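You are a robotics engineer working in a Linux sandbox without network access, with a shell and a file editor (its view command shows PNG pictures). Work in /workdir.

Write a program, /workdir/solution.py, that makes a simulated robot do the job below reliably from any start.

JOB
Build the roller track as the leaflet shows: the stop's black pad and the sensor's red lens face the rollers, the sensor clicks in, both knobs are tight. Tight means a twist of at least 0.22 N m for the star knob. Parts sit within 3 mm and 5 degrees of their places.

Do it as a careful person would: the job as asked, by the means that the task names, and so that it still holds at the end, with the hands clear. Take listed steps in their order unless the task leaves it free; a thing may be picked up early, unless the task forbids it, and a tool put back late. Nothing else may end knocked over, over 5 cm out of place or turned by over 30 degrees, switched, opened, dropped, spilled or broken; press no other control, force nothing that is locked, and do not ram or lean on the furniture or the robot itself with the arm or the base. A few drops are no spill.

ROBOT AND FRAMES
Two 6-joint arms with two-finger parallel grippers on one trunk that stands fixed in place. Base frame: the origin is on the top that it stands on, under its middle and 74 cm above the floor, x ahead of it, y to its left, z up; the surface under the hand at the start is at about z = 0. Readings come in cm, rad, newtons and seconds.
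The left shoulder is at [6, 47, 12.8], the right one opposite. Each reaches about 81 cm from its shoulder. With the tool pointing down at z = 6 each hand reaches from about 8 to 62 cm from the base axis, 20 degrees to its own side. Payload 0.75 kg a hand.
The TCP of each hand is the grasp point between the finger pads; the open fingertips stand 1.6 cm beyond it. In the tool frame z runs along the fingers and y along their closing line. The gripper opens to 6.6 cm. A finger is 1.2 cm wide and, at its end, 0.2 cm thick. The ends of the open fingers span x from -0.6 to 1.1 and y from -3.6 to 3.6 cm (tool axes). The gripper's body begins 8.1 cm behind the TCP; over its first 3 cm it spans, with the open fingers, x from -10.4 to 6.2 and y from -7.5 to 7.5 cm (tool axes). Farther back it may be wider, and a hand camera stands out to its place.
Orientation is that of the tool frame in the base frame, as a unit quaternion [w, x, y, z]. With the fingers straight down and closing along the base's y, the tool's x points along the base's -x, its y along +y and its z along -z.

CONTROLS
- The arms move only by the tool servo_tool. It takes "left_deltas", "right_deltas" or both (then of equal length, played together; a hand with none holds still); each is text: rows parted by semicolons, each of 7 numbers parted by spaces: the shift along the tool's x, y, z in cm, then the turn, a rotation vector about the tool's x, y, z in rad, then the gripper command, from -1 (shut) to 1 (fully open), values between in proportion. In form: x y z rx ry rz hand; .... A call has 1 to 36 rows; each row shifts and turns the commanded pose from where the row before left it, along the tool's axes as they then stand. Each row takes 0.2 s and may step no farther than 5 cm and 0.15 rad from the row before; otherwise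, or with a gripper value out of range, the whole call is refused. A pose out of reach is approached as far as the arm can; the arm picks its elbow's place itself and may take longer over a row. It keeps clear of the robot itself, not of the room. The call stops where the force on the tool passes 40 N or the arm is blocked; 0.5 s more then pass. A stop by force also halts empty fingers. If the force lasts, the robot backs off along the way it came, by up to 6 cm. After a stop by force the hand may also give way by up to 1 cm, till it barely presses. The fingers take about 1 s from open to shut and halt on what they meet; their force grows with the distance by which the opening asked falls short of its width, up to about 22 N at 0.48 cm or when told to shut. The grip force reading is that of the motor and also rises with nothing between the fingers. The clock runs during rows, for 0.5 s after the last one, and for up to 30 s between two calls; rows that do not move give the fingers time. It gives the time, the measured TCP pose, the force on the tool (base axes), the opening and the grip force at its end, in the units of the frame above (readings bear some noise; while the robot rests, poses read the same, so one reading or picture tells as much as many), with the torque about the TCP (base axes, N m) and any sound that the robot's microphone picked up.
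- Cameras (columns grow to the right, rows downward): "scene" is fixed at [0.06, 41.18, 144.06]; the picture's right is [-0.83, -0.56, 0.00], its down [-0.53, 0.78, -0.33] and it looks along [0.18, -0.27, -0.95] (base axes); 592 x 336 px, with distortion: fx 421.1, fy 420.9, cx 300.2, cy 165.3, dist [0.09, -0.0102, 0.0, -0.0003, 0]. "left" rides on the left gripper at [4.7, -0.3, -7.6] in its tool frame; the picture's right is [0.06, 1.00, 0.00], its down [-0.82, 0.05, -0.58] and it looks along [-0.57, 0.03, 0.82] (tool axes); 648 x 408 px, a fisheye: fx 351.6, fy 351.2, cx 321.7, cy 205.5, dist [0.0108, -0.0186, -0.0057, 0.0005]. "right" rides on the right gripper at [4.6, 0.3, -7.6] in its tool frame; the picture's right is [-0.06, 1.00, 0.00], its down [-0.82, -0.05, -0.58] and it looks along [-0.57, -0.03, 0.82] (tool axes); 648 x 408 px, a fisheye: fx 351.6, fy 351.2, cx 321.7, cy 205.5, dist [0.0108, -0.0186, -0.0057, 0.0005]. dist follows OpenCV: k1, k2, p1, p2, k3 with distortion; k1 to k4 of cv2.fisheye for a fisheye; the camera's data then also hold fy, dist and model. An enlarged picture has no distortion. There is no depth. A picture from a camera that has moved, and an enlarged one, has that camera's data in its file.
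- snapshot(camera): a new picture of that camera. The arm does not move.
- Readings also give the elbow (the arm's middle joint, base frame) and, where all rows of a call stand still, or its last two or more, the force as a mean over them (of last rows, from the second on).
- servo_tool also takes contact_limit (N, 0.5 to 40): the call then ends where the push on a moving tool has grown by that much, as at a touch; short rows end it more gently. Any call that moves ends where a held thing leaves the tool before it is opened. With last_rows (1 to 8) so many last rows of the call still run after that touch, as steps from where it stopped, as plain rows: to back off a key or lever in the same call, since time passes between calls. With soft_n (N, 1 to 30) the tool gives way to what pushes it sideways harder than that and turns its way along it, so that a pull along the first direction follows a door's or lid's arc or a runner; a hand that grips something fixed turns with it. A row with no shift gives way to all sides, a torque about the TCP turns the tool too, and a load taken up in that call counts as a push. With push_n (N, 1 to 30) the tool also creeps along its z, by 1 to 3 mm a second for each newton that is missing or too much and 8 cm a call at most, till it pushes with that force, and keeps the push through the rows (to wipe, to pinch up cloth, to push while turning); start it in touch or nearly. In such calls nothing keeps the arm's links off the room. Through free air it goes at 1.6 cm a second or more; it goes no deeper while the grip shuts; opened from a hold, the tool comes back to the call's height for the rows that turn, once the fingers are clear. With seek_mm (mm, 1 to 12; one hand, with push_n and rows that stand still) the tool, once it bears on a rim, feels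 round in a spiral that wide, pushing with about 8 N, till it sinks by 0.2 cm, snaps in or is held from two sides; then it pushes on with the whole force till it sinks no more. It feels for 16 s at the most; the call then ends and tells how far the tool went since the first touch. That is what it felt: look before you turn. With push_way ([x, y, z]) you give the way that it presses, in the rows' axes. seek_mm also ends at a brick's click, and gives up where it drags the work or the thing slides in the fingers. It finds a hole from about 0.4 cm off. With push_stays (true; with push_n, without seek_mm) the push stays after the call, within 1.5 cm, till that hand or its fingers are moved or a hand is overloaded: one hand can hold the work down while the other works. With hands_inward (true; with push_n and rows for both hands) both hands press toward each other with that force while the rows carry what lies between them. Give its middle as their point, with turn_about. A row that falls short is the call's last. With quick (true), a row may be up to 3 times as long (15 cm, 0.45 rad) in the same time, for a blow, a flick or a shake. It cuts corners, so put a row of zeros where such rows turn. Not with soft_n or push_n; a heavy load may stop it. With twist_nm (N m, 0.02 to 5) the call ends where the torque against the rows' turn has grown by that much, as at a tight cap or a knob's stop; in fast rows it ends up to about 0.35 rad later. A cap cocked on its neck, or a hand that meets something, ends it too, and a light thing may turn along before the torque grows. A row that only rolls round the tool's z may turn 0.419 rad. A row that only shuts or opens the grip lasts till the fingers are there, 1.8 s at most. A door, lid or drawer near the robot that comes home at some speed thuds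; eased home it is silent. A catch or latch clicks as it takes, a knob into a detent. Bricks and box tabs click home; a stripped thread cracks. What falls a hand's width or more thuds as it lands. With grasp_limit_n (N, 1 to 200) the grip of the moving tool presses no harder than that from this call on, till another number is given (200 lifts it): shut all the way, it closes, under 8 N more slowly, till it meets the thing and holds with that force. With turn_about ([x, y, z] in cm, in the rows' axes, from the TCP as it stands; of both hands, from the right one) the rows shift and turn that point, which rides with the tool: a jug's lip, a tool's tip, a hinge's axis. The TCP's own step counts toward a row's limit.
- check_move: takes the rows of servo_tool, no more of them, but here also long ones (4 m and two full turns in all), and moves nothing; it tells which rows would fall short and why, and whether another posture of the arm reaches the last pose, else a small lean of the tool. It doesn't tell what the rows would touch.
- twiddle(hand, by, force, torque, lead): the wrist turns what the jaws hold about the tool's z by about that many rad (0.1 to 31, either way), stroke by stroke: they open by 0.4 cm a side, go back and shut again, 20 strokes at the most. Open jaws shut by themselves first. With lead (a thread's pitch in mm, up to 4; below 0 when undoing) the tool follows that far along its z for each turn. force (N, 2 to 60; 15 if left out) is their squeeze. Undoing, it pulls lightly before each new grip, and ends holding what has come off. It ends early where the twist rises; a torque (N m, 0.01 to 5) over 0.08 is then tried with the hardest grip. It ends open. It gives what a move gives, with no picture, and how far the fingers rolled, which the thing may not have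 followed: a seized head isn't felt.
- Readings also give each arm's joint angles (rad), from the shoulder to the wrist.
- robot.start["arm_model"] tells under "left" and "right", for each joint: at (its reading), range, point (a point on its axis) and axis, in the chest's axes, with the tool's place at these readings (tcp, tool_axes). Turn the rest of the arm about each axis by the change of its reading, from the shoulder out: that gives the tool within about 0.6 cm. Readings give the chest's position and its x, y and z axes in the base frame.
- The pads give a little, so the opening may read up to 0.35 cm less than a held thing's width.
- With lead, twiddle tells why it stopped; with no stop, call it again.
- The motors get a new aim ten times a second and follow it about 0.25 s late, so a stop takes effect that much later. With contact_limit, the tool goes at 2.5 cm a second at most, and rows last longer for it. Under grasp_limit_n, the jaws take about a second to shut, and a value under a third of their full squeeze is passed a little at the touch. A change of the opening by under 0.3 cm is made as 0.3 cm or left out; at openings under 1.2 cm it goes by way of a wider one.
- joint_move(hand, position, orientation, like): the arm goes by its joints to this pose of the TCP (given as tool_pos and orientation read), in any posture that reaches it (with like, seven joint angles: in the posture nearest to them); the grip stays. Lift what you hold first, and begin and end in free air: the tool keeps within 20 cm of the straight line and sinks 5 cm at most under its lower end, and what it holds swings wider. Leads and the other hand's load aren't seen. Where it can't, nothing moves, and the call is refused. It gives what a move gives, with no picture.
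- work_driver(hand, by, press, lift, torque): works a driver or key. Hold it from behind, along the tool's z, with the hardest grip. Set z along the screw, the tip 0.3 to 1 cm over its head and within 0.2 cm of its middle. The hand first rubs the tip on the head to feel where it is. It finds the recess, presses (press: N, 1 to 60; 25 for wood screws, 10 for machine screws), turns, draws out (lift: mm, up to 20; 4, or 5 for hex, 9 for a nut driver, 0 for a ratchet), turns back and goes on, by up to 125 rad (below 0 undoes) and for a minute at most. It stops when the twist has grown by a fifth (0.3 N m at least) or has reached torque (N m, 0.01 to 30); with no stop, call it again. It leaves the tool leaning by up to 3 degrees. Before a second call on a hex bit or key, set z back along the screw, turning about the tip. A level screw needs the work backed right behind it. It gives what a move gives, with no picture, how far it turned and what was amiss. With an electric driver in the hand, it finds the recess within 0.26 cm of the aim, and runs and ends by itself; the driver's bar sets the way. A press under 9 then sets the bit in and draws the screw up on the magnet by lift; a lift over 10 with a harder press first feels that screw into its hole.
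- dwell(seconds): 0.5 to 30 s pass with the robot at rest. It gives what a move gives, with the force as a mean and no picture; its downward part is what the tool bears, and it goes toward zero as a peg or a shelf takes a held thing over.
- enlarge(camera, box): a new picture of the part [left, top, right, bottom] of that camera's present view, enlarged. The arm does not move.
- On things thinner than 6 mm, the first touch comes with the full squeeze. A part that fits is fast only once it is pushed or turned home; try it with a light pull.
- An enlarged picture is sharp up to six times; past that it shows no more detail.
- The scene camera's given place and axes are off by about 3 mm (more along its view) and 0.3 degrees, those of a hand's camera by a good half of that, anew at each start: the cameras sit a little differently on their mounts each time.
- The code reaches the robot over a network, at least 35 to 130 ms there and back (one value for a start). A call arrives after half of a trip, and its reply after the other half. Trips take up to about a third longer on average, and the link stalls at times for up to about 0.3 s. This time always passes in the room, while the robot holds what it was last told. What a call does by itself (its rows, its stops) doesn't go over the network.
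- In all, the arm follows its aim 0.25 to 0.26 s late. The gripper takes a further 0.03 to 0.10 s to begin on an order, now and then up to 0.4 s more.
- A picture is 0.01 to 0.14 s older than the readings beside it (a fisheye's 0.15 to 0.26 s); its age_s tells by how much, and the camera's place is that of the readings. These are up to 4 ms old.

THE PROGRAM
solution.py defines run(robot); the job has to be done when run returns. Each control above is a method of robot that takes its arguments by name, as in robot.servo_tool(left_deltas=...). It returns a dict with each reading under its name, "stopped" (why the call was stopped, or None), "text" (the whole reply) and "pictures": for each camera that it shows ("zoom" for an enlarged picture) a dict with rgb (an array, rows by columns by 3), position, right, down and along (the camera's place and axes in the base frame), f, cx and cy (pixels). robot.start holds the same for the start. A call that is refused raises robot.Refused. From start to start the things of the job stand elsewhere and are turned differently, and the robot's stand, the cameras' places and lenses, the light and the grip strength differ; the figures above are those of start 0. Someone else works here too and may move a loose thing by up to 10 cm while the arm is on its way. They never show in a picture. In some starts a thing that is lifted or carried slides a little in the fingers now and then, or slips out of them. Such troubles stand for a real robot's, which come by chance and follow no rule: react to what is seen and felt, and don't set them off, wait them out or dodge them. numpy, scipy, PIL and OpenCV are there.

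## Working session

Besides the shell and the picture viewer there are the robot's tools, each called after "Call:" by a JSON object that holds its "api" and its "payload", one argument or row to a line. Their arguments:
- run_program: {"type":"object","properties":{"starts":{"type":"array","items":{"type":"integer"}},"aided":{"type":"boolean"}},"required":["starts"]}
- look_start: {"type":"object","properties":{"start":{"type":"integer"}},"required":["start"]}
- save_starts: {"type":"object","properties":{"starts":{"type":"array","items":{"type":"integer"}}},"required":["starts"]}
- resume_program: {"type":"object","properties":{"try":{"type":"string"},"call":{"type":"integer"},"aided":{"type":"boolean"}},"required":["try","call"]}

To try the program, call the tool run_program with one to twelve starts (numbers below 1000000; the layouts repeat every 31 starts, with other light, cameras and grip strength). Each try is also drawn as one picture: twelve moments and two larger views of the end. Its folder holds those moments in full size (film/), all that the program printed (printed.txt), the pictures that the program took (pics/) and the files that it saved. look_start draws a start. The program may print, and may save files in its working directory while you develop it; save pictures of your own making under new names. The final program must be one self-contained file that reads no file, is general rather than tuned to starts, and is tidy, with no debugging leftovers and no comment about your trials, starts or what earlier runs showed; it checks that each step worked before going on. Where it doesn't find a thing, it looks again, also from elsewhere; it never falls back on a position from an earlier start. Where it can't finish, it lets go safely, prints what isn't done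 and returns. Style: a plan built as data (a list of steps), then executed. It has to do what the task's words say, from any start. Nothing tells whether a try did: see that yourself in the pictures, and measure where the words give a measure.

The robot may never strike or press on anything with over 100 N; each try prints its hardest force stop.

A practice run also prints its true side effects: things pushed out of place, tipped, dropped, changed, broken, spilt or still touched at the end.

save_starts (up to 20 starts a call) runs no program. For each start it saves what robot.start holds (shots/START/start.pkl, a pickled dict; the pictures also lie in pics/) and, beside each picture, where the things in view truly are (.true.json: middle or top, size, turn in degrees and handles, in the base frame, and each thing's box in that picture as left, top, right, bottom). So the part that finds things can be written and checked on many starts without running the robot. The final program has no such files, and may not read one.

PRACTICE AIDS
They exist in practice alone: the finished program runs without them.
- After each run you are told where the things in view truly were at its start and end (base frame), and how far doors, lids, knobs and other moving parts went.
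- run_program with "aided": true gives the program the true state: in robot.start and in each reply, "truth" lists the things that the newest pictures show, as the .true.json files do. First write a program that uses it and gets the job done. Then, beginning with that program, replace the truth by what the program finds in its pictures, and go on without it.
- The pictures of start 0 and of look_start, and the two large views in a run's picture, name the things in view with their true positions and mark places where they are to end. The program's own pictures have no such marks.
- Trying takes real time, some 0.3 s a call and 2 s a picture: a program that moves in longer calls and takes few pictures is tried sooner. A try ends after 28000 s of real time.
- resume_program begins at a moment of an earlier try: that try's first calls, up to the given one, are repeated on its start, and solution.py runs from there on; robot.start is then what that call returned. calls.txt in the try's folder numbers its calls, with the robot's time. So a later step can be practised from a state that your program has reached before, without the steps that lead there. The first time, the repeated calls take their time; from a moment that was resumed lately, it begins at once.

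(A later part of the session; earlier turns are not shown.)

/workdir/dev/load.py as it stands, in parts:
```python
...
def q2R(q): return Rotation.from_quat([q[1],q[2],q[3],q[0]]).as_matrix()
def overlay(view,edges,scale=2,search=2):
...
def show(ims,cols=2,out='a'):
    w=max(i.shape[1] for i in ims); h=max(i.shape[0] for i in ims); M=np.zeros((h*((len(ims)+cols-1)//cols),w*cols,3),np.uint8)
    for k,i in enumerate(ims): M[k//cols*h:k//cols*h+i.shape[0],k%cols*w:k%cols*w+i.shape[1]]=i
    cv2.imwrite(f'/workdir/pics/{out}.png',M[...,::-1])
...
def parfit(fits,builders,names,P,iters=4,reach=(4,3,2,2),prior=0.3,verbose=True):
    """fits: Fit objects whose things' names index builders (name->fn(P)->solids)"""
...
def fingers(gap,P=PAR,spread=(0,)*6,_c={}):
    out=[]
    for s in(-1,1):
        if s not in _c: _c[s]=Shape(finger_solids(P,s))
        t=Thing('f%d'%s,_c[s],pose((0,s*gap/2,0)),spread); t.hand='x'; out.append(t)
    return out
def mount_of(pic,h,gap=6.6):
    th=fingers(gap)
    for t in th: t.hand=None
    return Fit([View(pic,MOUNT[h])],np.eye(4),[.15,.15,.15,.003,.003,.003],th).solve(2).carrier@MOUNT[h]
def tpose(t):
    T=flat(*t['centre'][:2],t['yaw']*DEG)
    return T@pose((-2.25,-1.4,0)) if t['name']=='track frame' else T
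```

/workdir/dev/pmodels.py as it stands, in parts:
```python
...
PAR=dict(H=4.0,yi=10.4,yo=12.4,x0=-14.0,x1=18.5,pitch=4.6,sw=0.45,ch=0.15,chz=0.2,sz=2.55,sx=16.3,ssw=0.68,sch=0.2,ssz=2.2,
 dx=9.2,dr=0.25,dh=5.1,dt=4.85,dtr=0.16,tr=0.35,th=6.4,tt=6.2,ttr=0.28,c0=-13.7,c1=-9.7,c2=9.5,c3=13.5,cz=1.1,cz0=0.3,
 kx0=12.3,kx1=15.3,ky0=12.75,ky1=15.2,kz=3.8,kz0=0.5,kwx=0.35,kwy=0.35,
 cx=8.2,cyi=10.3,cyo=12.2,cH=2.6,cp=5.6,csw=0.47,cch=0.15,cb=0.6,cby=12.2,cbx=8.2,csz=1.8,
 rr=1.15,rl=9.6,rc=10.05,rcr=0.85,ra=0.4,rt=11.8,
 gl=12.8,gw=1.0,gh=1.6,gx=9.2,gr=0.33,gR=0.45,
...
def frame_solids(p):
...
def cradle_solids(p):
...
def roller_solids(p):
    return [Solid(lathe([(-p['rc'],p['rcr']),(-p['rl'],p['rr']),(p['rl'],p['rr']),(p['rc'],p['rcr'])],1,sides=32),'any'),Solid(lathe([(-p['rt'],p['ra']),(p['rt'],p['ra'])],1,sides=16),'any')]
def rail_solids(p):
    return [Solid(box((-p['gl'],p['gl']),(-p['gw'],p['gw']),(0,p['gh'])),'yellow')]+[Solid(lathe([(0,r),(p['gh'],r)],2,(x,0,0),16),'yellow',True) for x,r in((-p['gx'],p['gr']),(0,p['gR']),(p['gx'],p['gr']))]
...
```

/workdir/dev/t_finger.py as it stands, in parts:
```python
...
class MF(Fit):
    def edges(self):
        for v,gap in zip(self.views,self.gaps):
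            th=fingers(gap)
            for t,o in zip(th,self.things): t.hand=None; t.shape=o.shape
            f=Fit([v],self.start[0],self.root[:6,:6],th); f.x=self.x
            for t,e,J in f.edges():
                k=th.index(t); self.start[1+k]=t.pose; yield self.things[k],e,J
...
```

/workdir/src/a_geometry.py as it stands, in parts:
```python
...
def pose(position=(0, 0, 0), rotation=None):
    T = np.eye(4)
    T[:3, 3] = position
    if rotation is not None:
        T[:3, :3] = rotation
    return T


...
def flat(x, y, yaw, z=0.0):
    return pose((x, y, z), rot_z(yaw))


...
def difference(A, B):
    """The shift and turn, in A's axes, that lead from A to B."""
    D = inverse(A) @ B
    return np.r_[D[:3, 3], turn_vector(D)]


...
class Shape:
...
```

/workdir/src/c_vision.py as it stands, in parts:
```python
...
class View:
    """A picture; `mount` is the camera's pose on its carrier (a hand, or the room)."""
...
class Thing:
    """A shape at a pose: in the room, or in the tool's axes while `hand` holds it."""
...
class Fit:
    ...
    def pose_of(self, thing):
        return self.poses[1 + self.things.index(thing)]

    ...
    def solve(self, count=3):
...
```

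```bash
cd /workdir; cat dev/pmodels.py dev/load.py dev/base0.py dev/mont.py
```

```text
# parametric models for measuring
PAR=dict(H=4.0,yi=10.4,yo=12.4,x0=-14.0,x1=18.5,pitch=4.6,sw=0.45,ch=0.15,chz=0.2,sz=2.55,sx=16.3,ssw=0.68,sch=0.2,ssz=2.2,
 dx=9.2,dr=0.25,dh=5.1,dt=4.85,dtr=0.16,tr=0.35,th=6.4,tt=6.2,ttr=0.28,c0=-13.7,c1=-9.7,c2=9.5,c3=13.5,cz=1.1,cz0=0.3,
 kx0=12.3,kx1=15.3,ky0=12.75,ky1=15.2,kz=3.8,kz0=0.5,kwx=0.35,kwy=0.35,
 cx=8.2,cyi=10.3,cyo=12.2,cH=2.6,cp=5.6,csw=0.47,cch=0.15,cb=0.6,cby=12.2,cbx=8.2,csz=1.8,
 rr=1.15,rl=9.6,rc=10.05,rcr=0.85,ra=0.4,rt=11.8,
 gl=12.8,gw=1.0,gh=1.6,gx=9.2,gr=0.33,gR=0.45,
 st0=-0.6,st1=0.6,sl=12.4,sh=5.0,sth=1.1,stl=10.2,pt=1.1,pl=9.0,pz0=2.8,pz1=4.4,
 ex=1.1,ey=0.7,eh=4.2,es=0.6,er=0.4,ez=3.3,
 nR=1.7,nr=1.42,nz=1.1,nh=2.5,nhr=0.95)
def frame_solids(p):
    S=[]; H=p['H']
    cuts=[(p['pitch']*(k-2.5),p['sw'],p['ch'],p['sz']) for k in range(6)]+[(p['sx'],p['ssw'],p['sch'],p['ssz'])]
    for s in (1,-1):
        ys=(s*p['yi'],s*p['yo']); left=(p['x0'],0)
        for x,w,c,z in cuts+[(p['x1'],0,0,None)]:
            a,ca=left; b=x-w
            S.append(Solid(prism([(a,0.1),(b,0.1),(b,H-c*p['chz']/.15),(b-c,H),(a+ca,H),(a,H-ca*p['chz']/.15)],ys),'top'))
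            if z: S.append(Solid(box((x-w,x+w),ys,(0.1,z)),'top'))
            left=(x+w,c)
        y=s*(p['yi']+p['yo'])/2
        for x in (-p['dx'],p['dx']): S.append(Solid(lathe([(H,p['dr']),(p['dt'],p['dr']),(p['dh'],p['dtr'])],2,(x,y,0),16),'any'))
        S.append(Solid(lathe([(H,p['tr']),(p['tt'],p['tr']),(p['th'],p['ttr'])],2,(0,y,0),16),'any'))
    for a,b in ((p['c0'],p['c1']),(p['c2'],p['c3'])): S.append(Solid(box((a,b),(-p['yi'],p['yi']),(p['cz0'],p['cz'])),'top'))
    S.append(Solid(box((p['kx0'],p['kx1']),(p['ky0'],p['ky1']),(p['kz0'],p['kz'])),'dark'))
    return S
def cradle_solids(p):
    S=[Solid(box((-p['cbx'],p['cbx']),(-p['cby'],p['cby']),(0,p['cb'])),'wood')]; H=p['cH']
    for s in (1,-1):
        ys=(s*p['cyi'],s*p['cyo']); left=(-p['cx'],0)
        for x,w,c in [(k*p['cp'],p['csw'],p['cch']) for k in(-1,0,1)]+[(p['cx'],0,0)]:
            a,ca=left; b=x-w
            S.append(Solid(prism([(a,p['cb']),(b,p['cb']),(b,H-c),(b-c,H),(a+ca,H),(a,H-ca)],ys),'wood'))
            if w: S.append(Solid(box((x-w,x+w),ys,(p['cb'],p['csz']))))
            left=(x+w,c)
    return S
def roller_solids(p):
    return [Solid(lathe([(-p['rc'],p['rcr']),(-p['rl'],p['rr']),(p['rl'],p['rr']),(p['rc'],p['rcr'])],1,sides=32),'any'),Solid(lathe([(-p['rt'],p['ra']),(p['rt'],p['ra'])],1,sides=16),'any')]
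def rail_solids(p):
    return [Solid(box((-p['gl'],p['gl']),(-p['gw'],p['gw']),(0,p['gh'])),'yellow')]+[Solid(lathe([(0,r),(p['gh'],r)],2,(x,0,0),16),'yellow',True) for x,r in((-p['gx'],p['gr']),(0,p['gR']),(p['gx'],p['gr']))]
def stop_solids(p):
    xs=(p['st0'],p['st1'])
    return [Solid(box(xs,(-p['sl'],p['sl']),(p['sth'],p['sh'])),'red'),Solid(box(xs,(-p['stl'],p['stl']),(0,p['sth'])),'red'),Solid(box((-p['pt'],p['st0']),(-p['pl'],p['pl']),(p['pz0'],p['pz1'])),'dark')]
def sensor_solids(p):
    return [Solid(box((-p['ex'],p['ex']),(-p['ey'],p['ey']),(0,p['eh'])),'blue'),Solid(lathe([(p['ey'],p['er']),(p['ey']+p['es'],p['er'])],1,(0,0,p['ez']),16),'any')]
PAR.update(fxa=0.55,fza=1.7,fya=0.15,fxb=-0.2,fzb=1.5,fyb=0.25,fth=0.2,fxf=-3.13,fyf=-0.55,fxn=2.38,fyn=-3.46)
def finger_solids(p,s=-1):
    m=np.array([1,-s,1.])
    tip=[(p['fxa'],p['fya'],p['fza']),(p['fxa'],p['fya']-p['fth'],p['fza']),(p['fxb'],p['fyb'],p['fzb']),(p['fxb'],p['fyb']-p['fth'],p['fzb'])]
    base=[(p['fxf'],p['fyf'],-7),(p['fxn'],p['fyn'],-7),(p['fxn'],p['fyf']-.1,-7),(p['fxf'],-2.5,-7)]
    return [Solid(np.array(tip+base)*m,'dark'),Solid(np.vstack([lathe([(-.35,1.15),(-5.5,1.15)],1,(1.6,0,-5.1),12),box((-2.5,2.5),(-.55,-5.5),(-6,-8))])*m)]
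MOUNT={'left':pose((4.65,-.28,-7.55),turn(np.array([-28.06,-26.41,83.63])*DEG)),'right':pose((4.65,.29,-7.68),turn(np.array([-26.88,-28.48,90.22])*DEG))}
PAR.update(fxa=0.906, fza=1.575, fya=-0.008, fxb=-0.070, fzb=1.538, fyb=0.008, fth=0.163, fxf=-3.199, fyf=-0.860, fxn=2.586, fyn=-3.938)
MOUNT['left'][:3,3]=(4.69,-.29,-7.69); MOUNT['right'][:3,3]=(4.61,.29,-7.54)
PAR.update(H=4.1,yi=10.39,yo=12.38,x0=-13.99,x1=18.48,sw=.46,ch=.17,sz=3.0,sx=16.16,ssw=.64,sch=.16,ssz=2.6,dr=.3,dh=5.31,dt=5.02,dtr=.18,tr=.39,th=6.42,tt=6.12,ttr=.31,c0=-13.48,c1=-9.55,c2=9.55,c3=13.45,cz=1.24,kx0=12.17,kx1=15.24,ky0=12.64,ky1=15.24,kz=3.38,kz0=.12)
import glob,json,pickle,sys,os,time
for _f in os.environ.get('PARTS','a_geometry c_vision').split(): exec(compile(open(f'/workdir/src/{_f}.py').read(),f'/workdir/src/{_f}.py','exec'))
exec(open('/workdir/dev/pmodels.py').read())
np.set_printoptions(precision=2,suppress=True,linewidth=170)
def loadpic(run,n):
    d=sorted(glob.glob(f'/workdir/runs/{run}*'))[0]; f=sorted(glob.glob(f'{d}/pics/{int(n):03d}_*.png'))[0]
    c=json.load(open(f[:-3]+'json')); c['rgb']=cv2.imread(f)[...,::-1].copy(); return c
def q2R(q): return Rotation.from_quat([q[1],q[2],q[3],q[0]]).as_matrix()
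def overlay(view,edges,scale=2,search=2):
    im=cv2.resize(view.rgb,None,fx=scale,fy=scale,interpolation=cv2.INTER_CUBIC)
    for e in edges:
        if not len(e): continue
        o,s=e.search(search)
        for p,n,oo,ss in zip(e.pixels,e.across,o,s):
            c=(0,255,0) if ss>0 and abs(oo)<1 else (255,0,255) if ss==0 else (255,128,0)
            cv2.circle(im,tuple(int(v) for v in ((p+.5)*scale-.5)*16),14,c,-1,cv2.LINE_AA,4)
    return im
def show(ims,cols=2,out='a'):
    w=max(i.shape[1] for i in ims); h=max(i.shape[0] for i in ims); M=np.zeros((h*((len(ims)+cols-1)//cols),w*cols,3),np.uint8)
    for k,i in enumerate(ims): M[k//cols*h:k//cols*h+i.shape[0],k%cols*w:k%cols*w+i.shape[1]]=i
    cv2.imwrite(f'/workdir/pics/{out}.png',M[...,::-1])
from scipy.spatial import cKDTree
def parfit(fits,builders,names,P,iters=4,reach=(4,3,2,2),prior=0.3,verbose=True):
    """fits: Fit objects whose things' names index builders (name->fn(P)->solids)"""
    for it in range(iters):
        S={k:Shape(b(P)) for k,b in builders.items()}; D={}
        for k,b in builders.items():
            D[k]=[]
            for n in names:
                Q=dict(P); Q[n]+=1e-3; S2=Shape(b(Q)); d,i=cKDTree(np.c_[S2.at,np.abs(S2.along)]).query(np.c_[S[k].at,np.abs(S[k].along)])
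                D[k].append(np.where(d[:,None]<.02,(S2.at[i]-S[k].at)/1e-3,0))
            D[k]=np.array(D[k])
        A=np.eye(len(names))/prior**2; g=np.zeros(len(names)); ms=[]; back=[]
        for f in fits:
            for t in f.things+f.others:
                if t.name in S: t.shape=S[t.name]
            f.refine((reach[it],2)); ms.append(np.mean(list(f.match.values())))
            Js=[];Ks=[];os_=[];ws=[]
            for t,e,J in f.edges():
                o,s=e.search(reach[it]); w=e.share*np.minimum(s/10,1)/(1+(o/(reach[it]/2))**2)**2
                K=np.zeros((len(o),len(names)))
                if t.name in S:
                    idx=cKDTree(S[t.name].at).query(e.at)[1]
                    T=inverse(e.view.mount if t.hand else f.carrier@e.view.mount)@f.pose_of(t)
                    for j in range(len(names)): K[:,j]=((e.view.pixels(apply(T,e.at+1e-3*D[t.name][j][idx]))-e.pixels)*e.across).sum(1)*1e3
                Js.append(np.einsum('ni,nij->nj',e.across,J)); Ks.append(K); os_.append(o); ws.append(w)
            if not Js: continue
            J,K,o,w=map(np.concatenate,(Js,Ks,os_,ws)); H=(J.T*w)@J+np.eye(J.shape[1]); B=(K.T*w)@J; Hi=np.linalg.inv(H)
            A+=(K.T*w)@K-B@Hi@B.T; g+=K.T@(w*o)-B@Hi@(J.T@(w*o)-f.x); back.append((f,Hi,J.T@(w*o)-f.x,B))
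        d=np.linalg.solve(A,g); sd=np.sqrt(np.diag(np.linalg.inv(A)))
        for f,Hi,gg,B in back: f.x=f.x+Hi@(gg-B.T@d)
        for n,x in zip(names,d): P[n]+=x
        if verbose: print('match %.3f'%np.mean(ms),end='; ')
    print('\n',', '.join(f'{n}={P[n]:.3f}'+(f'(±{s:.2f})' if s>.015 else '') for n,s in zip(names,sd)))
    return P
def fingers(gap,P=PAR,spread=(0,)*6,_c={}):
    out=[]
    for s in(-1,1):
        if s not in _c: _c[s]=Shape(finger_solids(P,s))
        t=Thing('f%d'%s,_c[s],pose((0,s*gap/2,0)),spread); t.hand='x'; out.append(t)
    return out
def mount_of(pic,h,gap=6.6):
    th=fingers(gap)
    for t in th: t.hand=None
    return Fit([View(pic,MOUNT[h])],np.eye(4),[.15,.15,.15,.003,.003,.003],th).solve(2).carrier@MOUNT[h]
def tpose(t):
    T=flat(*t['centre'][:2],t['yaw']*DEG)
    return T@pose((-2.25,-1.4,0)) if t['name']=='track frame' else T
import numpy as np, pickle, os, sys
from scipy.spatial.transform import Rotation as Rot
def q2R(q): return Rot.from_quat([q[1],q[2],q[3],q[0]]).as_matrix()
def R2q(R):
    q=Rot.from_matrix(R).as_quat(); return [q[3],q[0],q[1],q[2]]
DOWN=np.diag([-1.,1,-1])
def Rz(a): return Rot.from_rotvec([0,0,np.radians(a)]).as_matrix()
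def Ry(a): return Rot.from_rotvec([0,np.radians(a),0]).as_matrix()
def ori(yaw,pitch=0): return Rz(yaw)@Ry(-pitch)@DOWN
class Bot:
    def __init__(s,robot):
        s.r=robot; s.last=robot.start; s.log=[]
        s.cmd={h:s.pose(h) for h in('left','right')}; s.g={'left':1.,'right':1.}
    def pose(s,h): return np.array(s.last[h+'_tool_pos']),q2R(s.last[h+'_orientation'])
    def call(s,name,**k):
        r=getattr(s.r,name)(**k)
        if 'left_tool_pos' in r: s.last=r
        s.log.append((name,k,r))
        return r
    def rows(s,h,p,R,g=None,step=3.,rs=.12,n=None):
        p0,R0=s.cmd[h]; w=Rot.from_matrix(R0.T@R).as_rotvec()
        g=s.g[h] if g is None else g
        n=n or int(max(1,np.ceil(np.linalg.norm(p-p0)/step),np.ceil(np.linalg.norm(w)/rs)))
        out=[]
        for i in range(n):
            Ri=R0@Rot.from_rotvec(w*i/n).as_matrix()
            out.append(list(Ri.T@(p-p0)/n)+list(w/n)+[g])
        s.cmd[h]=(np.array(p,float),R); s.g[h]=g
        return out
    def go(s,h,p,R,g=None,step=3.,n=None,**k):
        p=np.array(p,float)
        rows=s.rows(h,p,R,g,step,n=n)
        for i in range(0,len(rows),36):
            r=s.call('servo_tool',**{h+'_deltas':';'.join(' '.join('%.5f'%v for v in x) for x in rows[i:i+36])},**k)
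        pm,Rm=s.pose(h)
        print(h,'go',np.round(p,2),'err',np.round(pm-p,2),np.round(np.degrees(Rot.from_matrix(Rm@R.T).as_rotvec()),2),'F',r[h+'_wrist_force'],'gap',r[h+'_finger_gap'],r['stopped'],'t',r['t'],list(r.get('pictures',{})))
        return r
    def save(s): pickle.dump(s.log,open('log.pkl','wb'))
def rz(a): return Rot.from_rotvec([0,0,a]).as_matrix()
def ry(a): return Rot.from_rotvec([0,a,0]).as_matrix()
SIDE={'left':1,'right':-1}
def fk(h,q):
    s=-SIDE[h]; p=np.array([6,47*SIDE[h],12.8]); R=rz(s*q[0])@ry(q[1]); p=p+R@[6,0,30]; R=R@ry(q[3]); p=p+R@[0,0,30]
    R=R@rz(s*q[4])@ry(q[5])@rz(s*q[6]); return p+R@[0,0,20],R
def ik(h,p,R):
    s=-SIDE[h]; w=np.array(p)-20*R[:,2]-[6,47*SIDE[h],12.8]; az=np.arctan2(w[1],w[0]); r=np.hypot(w[0],w[1]); D=np.linalg.norm(w)
    a=np.hypot(6,30); o=np.arctan2(6,30); c=(D*D-a*a-900)/(60*a)
    if c>1: return None,D
    e=np.arccos(c); q2=np.arctan2(r,w[2])-np.arctan2(30*np.sin(e),a+30*c)-o; q4=e+o
    M=(rz(az)@ry(q2+q4)).T@R
    return np.array([s*az,q2,0,q4,s*np.arctan2(M[1,2],M[0,2]),np.arccos(M[2,2]),s*np.arctan2(M[2,1],-M[2,0])]),D
def lookpose(cam,target,yaw):
    """tool pose with the camera at cam looking at target; yaw = heading of -x_tool"""
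    cam=np.array(cam,float); a=np.array(target,float)-cam; a/=np.linalg.norm(a)
    d=np.array([np.cos(np.radians(yaw)),np.sin(np.radians(yaw)),0.]); d=d-a*(a@d); d/=np.linalg.norm(d); r=np.cross(d,a)
    C=np.array([r,d,a]).T; Ct=np.array([[0,1,0],[-.82,0,-.572],[-.572,0,.82]]).T
    R=C@Ct.T; u,_,v=np.linalg.svd(R); R=u@v
    return cam-R@[4.65,0,-7.6],R
import sys
from PIL import Image, ImageDraw
def mont(files,out='/workdir/pics/a.png',cols=2,rot=False,scale=1):
    ims=[Image.open(f).convert('RGB') for f in files]
    if rot: ims=[i.rotate(180) for i in ims]
    if scale!=1: ims=[i.resize((int(i.width*scale),int(i.height*scale)),Image.LANCZOS) for i in ims]
    w=max(i.width for i in ims); rows=[ims[i:i+cols] for i in range(0,len(ims),cols)]
    M=Image.new('RGB',(w*cols,sum(max(i.height for i in r) for r in rows))); y=0; k=0
    for r in rows:
        for j,i in enumerate(r):
            M.paste(i,(j*w,y)); ImageDraw.Draw(M).text((j*w+3,y+3),files[k].split('/')[-1][:-4],fill=(255,0,255)); k+=1
        y+=max(i.height for i in r)
    M.save(out)
if __name__=='__main__':
    import glob,argparse
    a=argparse.ArgumentParser(); a.add_argument('run'); a.add_argument('n',nargs='+'); a.add_argument('-r',action='store_true'); a.add_argument('-c',type=int,default=2); a.add_argument('-o',default='a'); a.add_argument('-s',type=float,default=1)
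    a=a.parse_args(); d=sorted(glob.glob(f'/workdir/runs/{a.run}*'))[0]
    mont([sorted(glob.glob(f'{d}/pics/{int(n):03d}_*.png'))[0] for n in a.n],f'/workdir/pics/{a.o}.png',a.c,a.r,a.s)
```

View /workdir/start0/pics/000_scene.png

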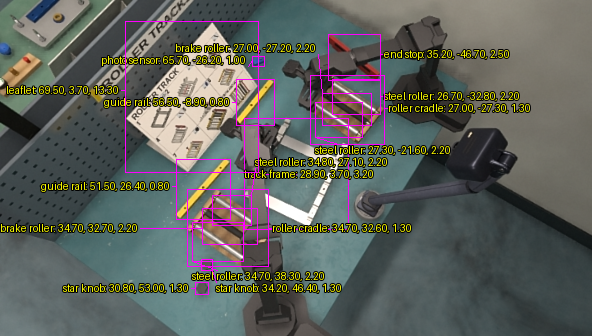

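```bash
cd /workdir; cat solution.py; ls runs/007_start0/pics | grep png | tr '\n' ' '; python3 -c "
import json;print(json.dumps(json.load(open('shots/0/pics/000_scene.true.json')))[:3000])"; ls shots/0 shots/0/pics; cat dev/t_frame.py
```

```text
import sys; sys.path.insert(0,'/workdir/dev')
from base0 import *
import base0
base0.print=lambda *a,**k:None
def look(b,h,cam,tgt,yaw,box=None):
    p,R=lookpose(cam,tgt,yaw); q,D=ik(h,p,R)
    if q is None or D>60 or abs(q[6])>2.9: return
    b.go(h,p,R); b.call('dwell',seconds=.5); b.call('snapshot',camera=h); b.call('enlarge',camera=h,box=box or [190,60,450,320])
def run(robot):
    b=Bot(robot); h='left'; out=[]
    p0=np.array([30,3,8.]); R0=ori(0)
    b.go('right',[30,-30,22],ori(0))
    b.go(h,p0+[0,0,8],R0); b.go(h,p0,R0); q0=ik(h,p0,R0)[0]
    for j in (0,1,3,4,5,6):
        for d in (.4,.8,1.2,1.6,1.2,.8,.4,0,-.4,-.8,-1.2,-.8,-.4,0):
            q=q0.copy(); q[j]+=np.radians(d); r=b.go(h,*fk(h,q)); out.append((j,q,r[h+'_joint angles'],r[h+'_wrist_force']))
    pickle.dump(out,open('hyst.pkl','wb'))
    b.go(h,[29,3,3],R0,g=-1)
    for z in np.r_[np.arange(2.6,-1.5,-.4),np.arange(-1,3.1,.8)]:
        r=b.go(h,[29,3,z],R0); print('press',round(z,1),r[h+'_tool_pos'],r[h+'_wrist_force'],r['stopped'])
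        if r['stopped']: break
        b.call('snapshot',camera=h)
    b.go(h,[29,3,18],R0,g=1); b.call('snapshot',camera=h)
    for cam,tgt,yaw in (([28,33,24],[38,33,0],0),([36,34,17],[44,33,0],0),([32,22,18],[42,31,0],50),([26,36,20],[32,30,0],-90),([43,27,20],[52,26,0],-10),([48,36,19],[52,28,0],-80),([47,22,13],[52,17,0],-45),([26,46,11],[36,46,0],0),([22,50,11],[37,46,0],-15),([32,47,13],[34,46,0],0)):
        look(b,h,cam,tgt,yaw)
    b.go(h,[30,40,22],R0); h='right'
    for cam,tgt,yaw in (([36,-34,20],[42,-47,2],-70),([27,-36,18],[28,-46,2],-90),([27,-44,22],[40,-48,2],-10),([56,-32,13],[66,-26,0],30),([58,-30,13],[65,-27,0],0),([54,-27,11],[68,-26,0],0)):
        look(b,h,cam,tgt,yaw)
    b.save()
000_left.png 000_right.png 000_scene.png 103_left.png 105_left.png 107_left.png 109_left.png 111_left.png 113_left.png 116_left.png 118_left.png 120_left.png 122_left.png 124_left.png 126_left.png 129_left.png 131_left.png 133_left.png 135_left.png 137_left.png 139_left.png 143_left.png 144_zoom.png 148_left.png 149_zoom.png 152_left.png 153_zoom.png 157_left.png 158_zoom.png 161_left.png 162_zoom.png 166_left.png 167_zoom.png 171_left.png 172_zoom.png 175_left.png 176_zoom.png 180_left.png 181_zoom.png 184_left.png 185_zoom.png 190_right.png 191_zoom.png 194_right.png 195_zoom.png 199_right.png 200_zoom.png 203_right.png 204_zoom.png 208_right.png 209_zoom.png {"time_s": 0.0, "things": [{"name": "track frame", "centre": [28.9, 3.7, 3.2], "size": [32.5, 27.6, 6.4], "yaw": -82.0, "tilt": 0, "foot_top_z": [0.0, 6.4], "box": [244, 118, 348, 229]}, {"name": "steel roller", "centre": [34.7, 38.3, 2.2], "size": [2.3, 23.6, 2.3], "yaw": -90.0, "tilt": 9, "foot_top_z": [0.9, 3.5], "box": [192, 222, 243, 261]}, {"name": "steel roller", "centre": [27.3, -21.6, 2.2], "size": [2.3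, 23.6, 2.3], "yaw": -93.0, "tilt": 9, "foot_top_z": [0.9, 3.5], "box": [315, 102, 362, 137]}, {"name": "steel roller", "centre": [34.8, 27.1, 2.2], "size": [2.3, 23.6, 2.3], "yaw": -90.0, "tilt": 9, "foot_top_z": [0.9, 3.5], "box": [212, 195, 251, 225]}, {"name": "steel roller", "centre": [26.7, -32.8, 2.2], "size": [2.3, 23.6, 2.3], "yaw": -93.0, "tilt": 9, "foot_top_z": [0.9, 3.5], "box": [332, 79, 380, 114]}, {"name": "brake roller", "centre": [34.7, 32.7, 2.2], "size": [2.3, 23.6, 2.3], "yaw": -90.0, "tilt": 9, "foot_top_z": [0.9, 3.5], "box": [202, 208, 257, 244]}, {"name": "brake roller", "centre": [27.0, -27.2, 2.2], "size": [2.3, 23.6, 2.3], "yaw": -93.0, "tilt": 9, "foot_top_z": [0.9, 3.5], "box": [322, 93, 371, 125]}, {"name": "end stop", "centre": [35.2, -46.7, 2.5], "size": [1.7, 24.8, 5.0], "yaw": -100.0, "tilt": 0, "foot_top_z": [0.0, 5.0], "box": [328, 34, 380, 80]}, {"name": "guide rail", "centre": [51.5, 26.4, 0.8], "size": [25.6, 2.0, 1.6], "yaw": 87.0, "tilt": 0, "foot_top_z": [0.0, 1.6], "box": [176, 159, 230, 219]}, {"name": "guide rail", "centre": [56.5, -8.9, 0.8], "size": [25.6, 2.0, 1.6], "yaw": -91.0, "tilt": 0, "foot_top_z": [0.0, 1.6], "box": [236, 79, 274, 125]}, {"name": "star knob", "centre": [34.2, 46.4, 1.3], "size": [3.4, 3.4, 2.5], "yaw": -68.0, "tilt": 0, "foot_top_z": [0.0, 2.5], "box": [201, 259, 212, 270]}, {"name": "star knob", "centre": [30.8, 53.0, 1.3], "size": [3.4, 3.4, 2.5], "yaw": -79.0, "tilt": 0, "foot_top_z": [0.0, 2.5], "box": [195, 282, 208, 294]}, {"name": "photo sensor", "centre": [65.7, -26.2, 1.0], "size": [2.2, 2.0, 4.2], "yaw": -32.0, "tilt": 90, "foot_top_z": [0.0, 2.0], "box": [252, 56, 264, 66]}, {"name": "roller cradle", "centre": [27.0, -27.3, 1.3], "size": [16.4, 24.4, 2.6], "yaw": -93.0, "tilt": 0, "foot_top_z":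 [0.0, 2.6], "box": [310, 75, 384, 144]}, {"name": "roller cradle", "centre": [34.7, 32.6, 1.3], "size": [16.4, 24.4, 2.6], "yaw": -90.0, "tilt": 0, "foot_top_z": [0.0, 2.6], "box": [187, 189, 268, 266]}, {"name": "leaflet", "centre": [69.5, 3.7, 13.3], "size": [42.0, 19.3, 26.5], "yaw": -90.0, "tilt": 0, "foot_top_z": [0.0, 26.5], "box": [125, 21, 258, 172]}]}
shots/0:
pics
start.pkl

shots/0/pics:
000_left.json
000_left.png
000_left.true.json
000_right.json
000_right.png
000_right.true.json
000_scene.json
000_scene.png
000_scene.true.json
exec(open('/workdir/dev/load.py').read())
F=Shape(frame_solids(PAR)); data=[]
t0=time.time()
for st in (3,4,12):
  L=pickle.load(open(f'runs/006_start{st}/log.pkl','rb')); s=pickle.load(open(f'shots/{st}/start.pkl','rb'))
  T=tpose([t for t in L[2][2]['truth'] if t['name']=='track frame'][0])
  for h in('left','right'):
    M=mount_of(s['pictures'][h],h)
    I=[i for i,(n,k,r) in enumerate(L) if n=='snapshot' and k['camera']==h][5:]
    for i in I:
        p=L[i-1][2]; tool=pose(p[h+'_tool_pos'],q2R(p[h+'_orientation']))
        vs=[View(L[i][2]['pictures'][h],M)]
        if L[i+1][0]=='enlarge': vs.append(View(L[i+1][2]['pictures']['zoom'],M))
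        f=Fit(vs,tool,[.5,.5,.5,.04,.04,.04],[Thing('frame',F,T)],fingers(6.6)).solve(4)
        data.append((st,h,i,tool,np.array(p[h+'_joint angles']),f,np.array(L[i-2][2][h+'_joint angles']),p[h+'_wrist_force']))
print(time.time()-t0,np.sort([list(d[5].match.values())[0] for d in data])[:40])
good=[d for d in data if list(d[5].match.values())[0]>.55]
names='H yi yo x0 x1 sw ch sz sx ssw sch ssz dr dh dt dtr tr th tt ttr c0 c1 c2 c3 cz kx0 kx1 ky0 ky1 kz kz0'.split()
z=[]
for d in good:
    f=d[5]
    if len(f.views)>1: z.append(Fit(f.views[1:],f.carrier,[.5,.5,.5,.04,.04,.04],f.things,f.others))
parfit(z,{'frame':frame_solids},names,PAR,iters=7,reach=(8,6,4,3,2,2,2),prior=.2)
F=Shape(frame_solids(PAR))
for d in data: d[5].things[0].shape=F; d[5].refine((4,3,2,2))
print(np.sort([list(d[5].match.values())[0] for d in data])[:40])
pickle.dump([(st,h,i,tool,q,f.carrier,list(f.match.values())[0],list(f.shown.values())[0],f.root[:6,:6]@np.linalg.inv(f.information)[:6,:6]@f.root[:6,:6].T,qp,F_) for st,h,i,tool,q,f,qp,F_ in data],open('dev/err.pkl','wb'))
show([overlay(f.views[0],[e for _,e,_ in f.edges()],1.4) for f in z[3:30:8]])
```

```bash
cd /workdir; python3 dev/mont.py 007 143 148 152 157 161 166 171 175 -r -c 2 -o a; python3 dev/mont.py 007 190 194 199 203 208 180 -r -c 2 -o b;  python3 dev/mont.py 007 144 149 176 181 191 195 200 204 209 -r -c 3 -o c -s 0.7
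```

```text
(no output)
```

View /workdir/pics/a.png

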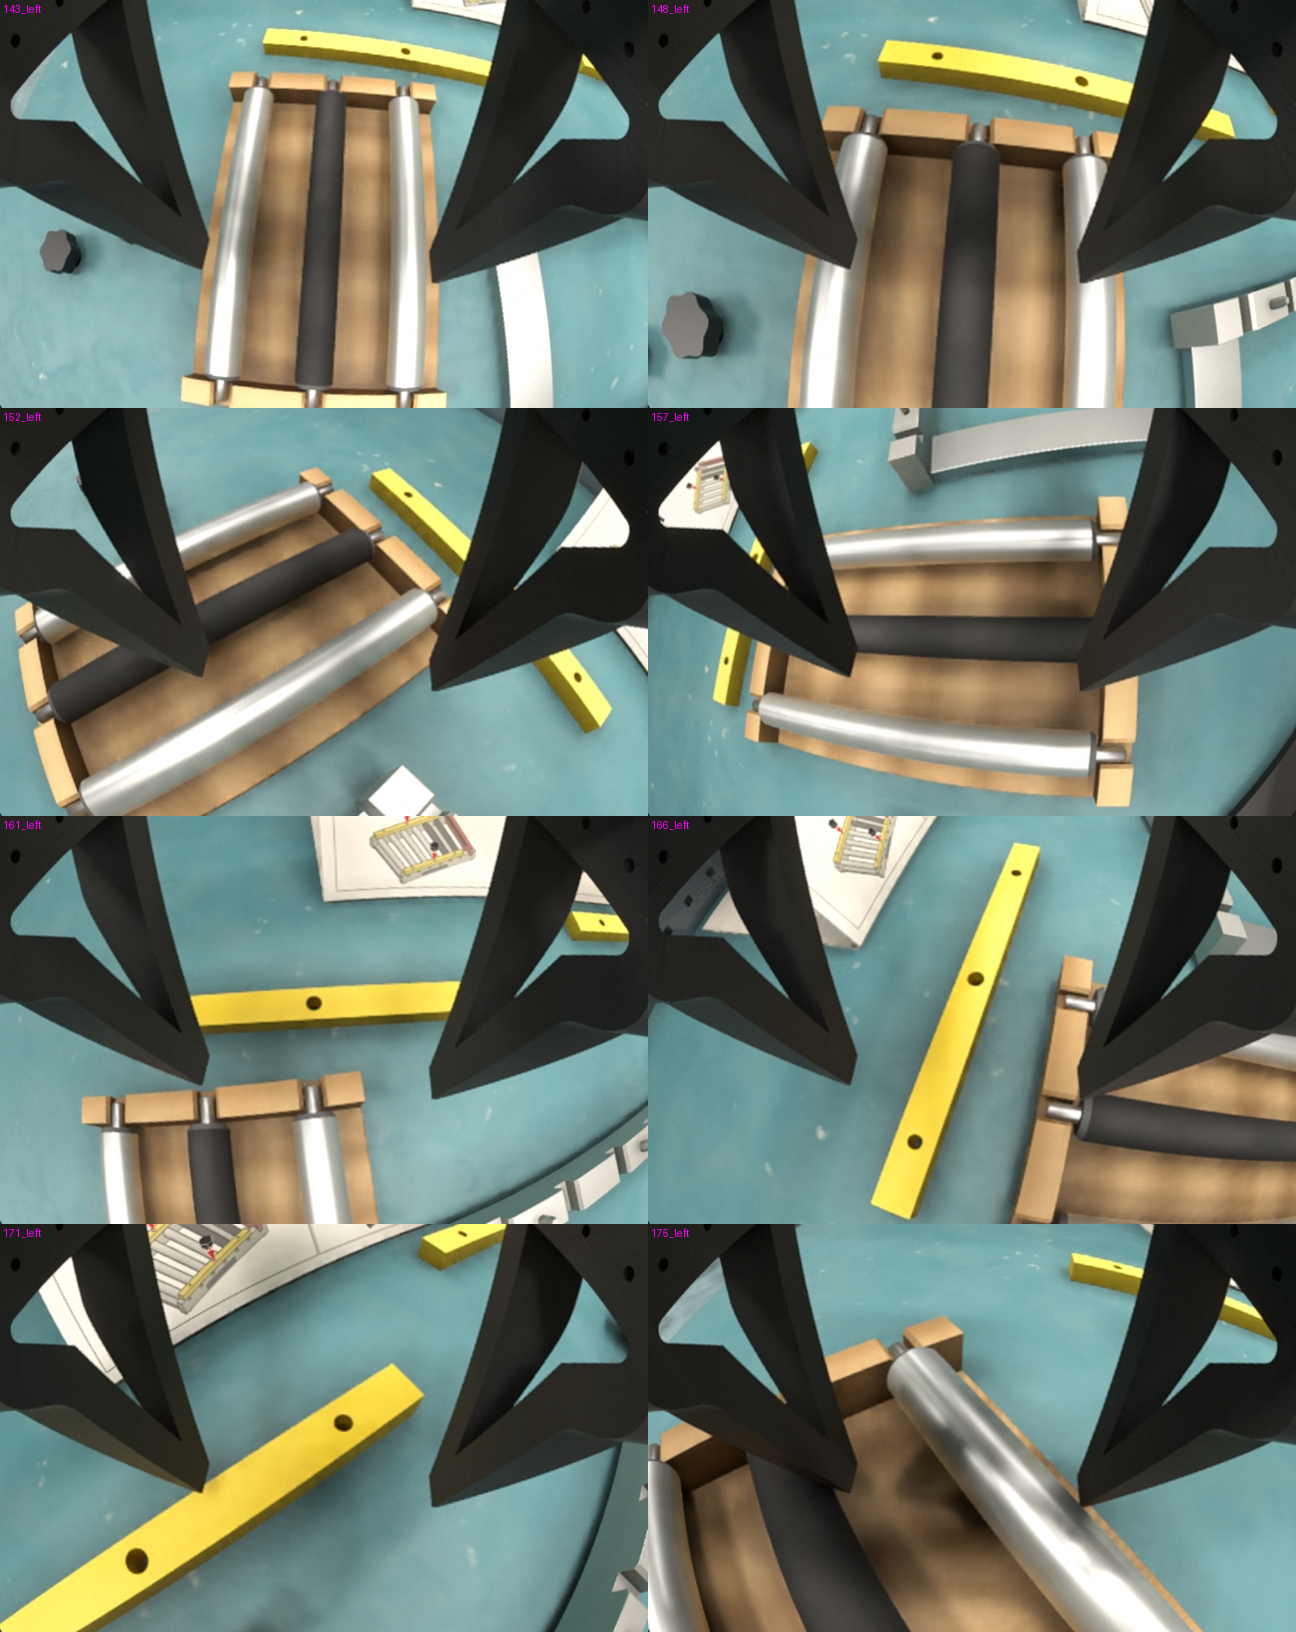

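View /workdir/pics/b.png

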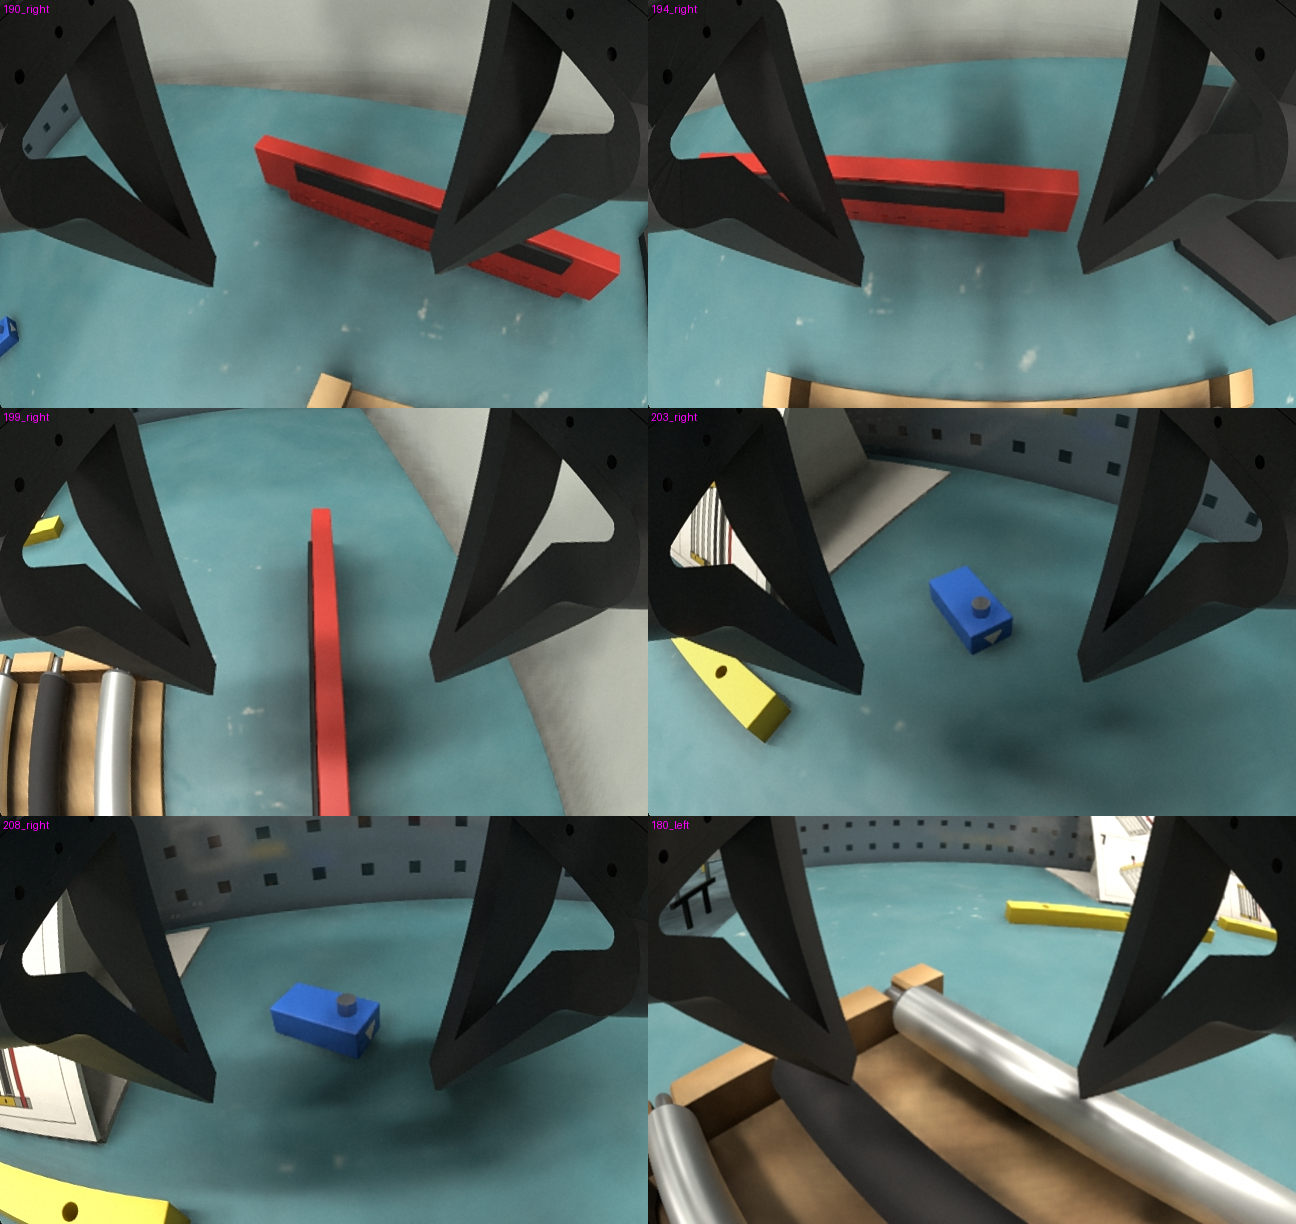

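View /workdir/pics/c.png

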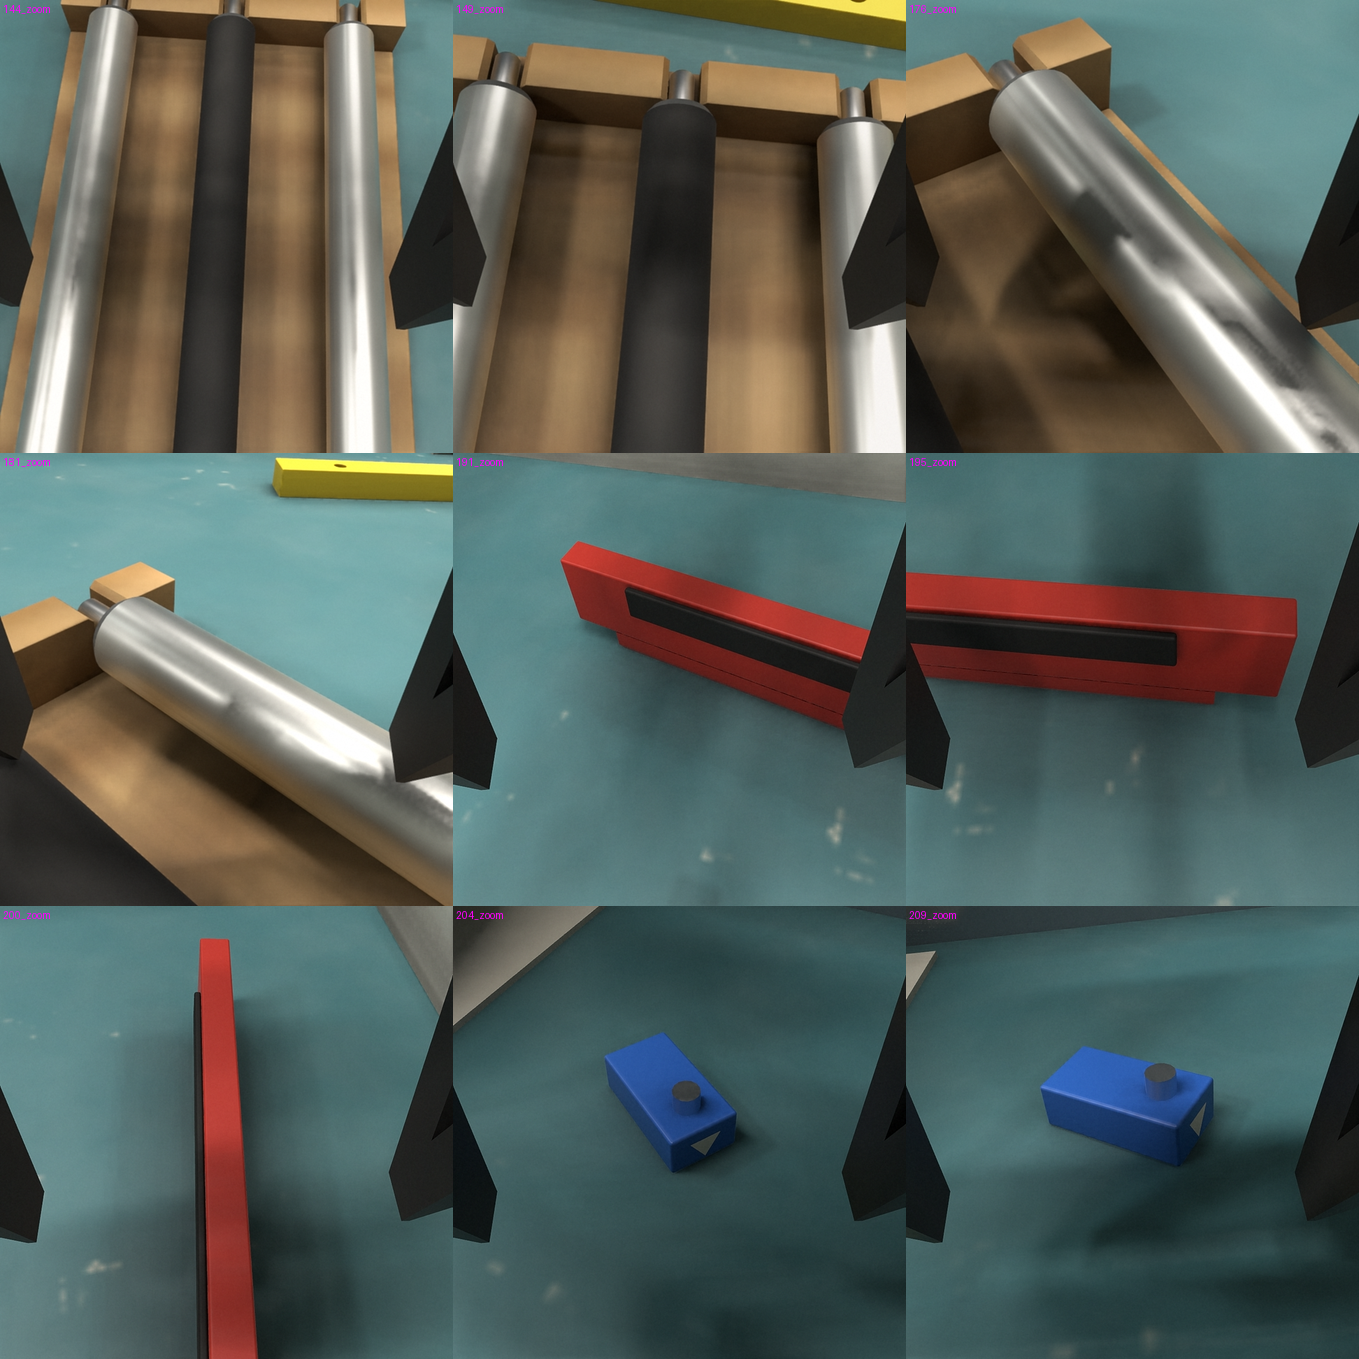

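```bash
cd /workdir; cat > dev/t_parts.py <<'EOF'
exec(open('/workdir/dev/load.py').read())
L=pickle.load(open('runs/007_start0/log.pkl','rb')); s=pickle.load(open('shots/0/start.pkl','rb'))
TR=json.load(open('shots/0/pics/000_scene.true.json'))['things']
M={h:mount_of(s['pictures'][h],h) for h in('left','right')}
def views(h,lo,hi):
    for i,(n,k,r) in enumerate(L):
        if n=='snapshot' and k['camera']==h and lo<=i+1<=hi and L[i+1][0]=='enlarge':
            p=L[i-1][2]; tool=pose(p[h+'_tool_pos'],q2R(p[h+'_orientation']))
            yield i+1,tool,[View(r['pictures'][h],M[h]),View(L[i+1][2]['pictures']['zoom'],M[h])]
def T(k,z=0): t=TR[k]; return flat(*t['centre'][:2],t['yaw']*DEG,z)
if __name__=='__main__':
  fits=[]
  C=Shape(cradle_solids(PAR)); R=Shape(roller_solids(PAR)); G=Shape(rail_solids(PAR)); F=Shape(frame_solids(PAR))
  for i,tool,vs in views('left',140,168):
    c=T(13); sp=[.1,.1,0,0,0,.01]
    th=[Thing('cradle',C,c,sp),Thing('rail',G,T(8),sp),Thing('frame',F,tpose(TR[0]),sp)]+[Thing('roller',R,c@pose((k*5.6,0,2.2)),[.1,.2,.05,0,0,.01]) for k in(-1,0,1)]
    f=Fit(vs,tool,[.5,.5,.5,.04,.04,.04],th,fingers(6.6)).solve(4); print(i,np.array(list(f.match.values()))); fits.append(f)
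  names='cx cyi cyo cH cp csw cch cb cby cbx rr rl rc rcr ra rt gl gw gh gx gr gR'.split()
  parfit(fits,{'cradle':cradle_solids,'roller':roller_solids,'rail':rail_solids},names,PAR,iters=7,reach=(8,6,4,3,2,2,2),prior=.2)
  for f in fits: print([np.round(difference(f.pose_of(f.things[0]),f.pose_of(t))[:3],2) for t in f.things[3:]],np.array(list(f.match.values())))
  show([overlay(v,[e for _,e,_ in f.edges() if e.view is v],1.2) for f in (fits[1],fits[3]) for v in f.views])
EOF
python3 dev/t_parts.py
```

```text
143 [0.   0.94 0.96 0.   0.   0.  ]
147 [0.   0.86 0.   0.   0.   0.  ]
151 [0.   0.88 0.97 0.   0.   0.  ]
155 [0.   0.74 0.   0.   0.   0.  ]
159 [0.   0.89 0.   0.   0.   0.  ]
163 [0. 0. 0. 0. 0. 0.]
match 0.173; match 0.178; match 0.178; match 0.178; match 0.178; match 0.178; match 0.178; 
 cx=8.200(±0.20), cyi=10.300(±0.20), cyo=12.200(±0.20), cH=2.600(±0.20), cp=5.600(±0.20), csw=0.470(±0.20), cch=0.150(±0.20), cb=0.600(±0.20), cby=12.200(±0.20), cbx=8.200(±0.20), rr=1.150(±0.20), rl=9.600(±0.20), rc=10.050(±0.20), rcr=0.850(±0.20), ra=0.400(±0.20), rt=11.800(±0.20), gl=12.796(±0.06), gw=0.999, gh=1.531, gx=9.196(±0.05), gr=0.365, gR=0.463
[array([-5.6,  0. ,  2.2]), array([0. , 0. , 2.2]), array([5.6, 0. , 2.2])] [0.   0.95 0.98 0.   0.   0.  ]
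[array([-5.6,  0. ,  2.2]), array([0. , 0. , 2.2]), array([5.6, 0. , 2.2])] [0.   0.89 0.   0.   0.   0.  ]
[array([-5.6,  0. ,  2.2]), array([0. , 0. , 2.2]), array([5.6, 0. , 2.2])] [0.   0.92 0.98 0.   0.   0.  ]
[array([-5.6,  0. ,  2.2]), array([0. , 0. , 2.2]), array([5.6, 0. , 2.2])] [0.   0.81 0.   0.   0.   0.  ]
[array([-5.6,  0. ,  2.2]), array([0. , 0. , 2.2]), array([5.6, 0. , 2.2])] [0.   0.89 0.   0.   0.   0.  ]
[array([-5.6,  0. ,  2.2]), array([0. , 0. , 2.2]), array([5.6, 0. , 2.2])] [0. 0. 0. 0. 0. 0.]
```

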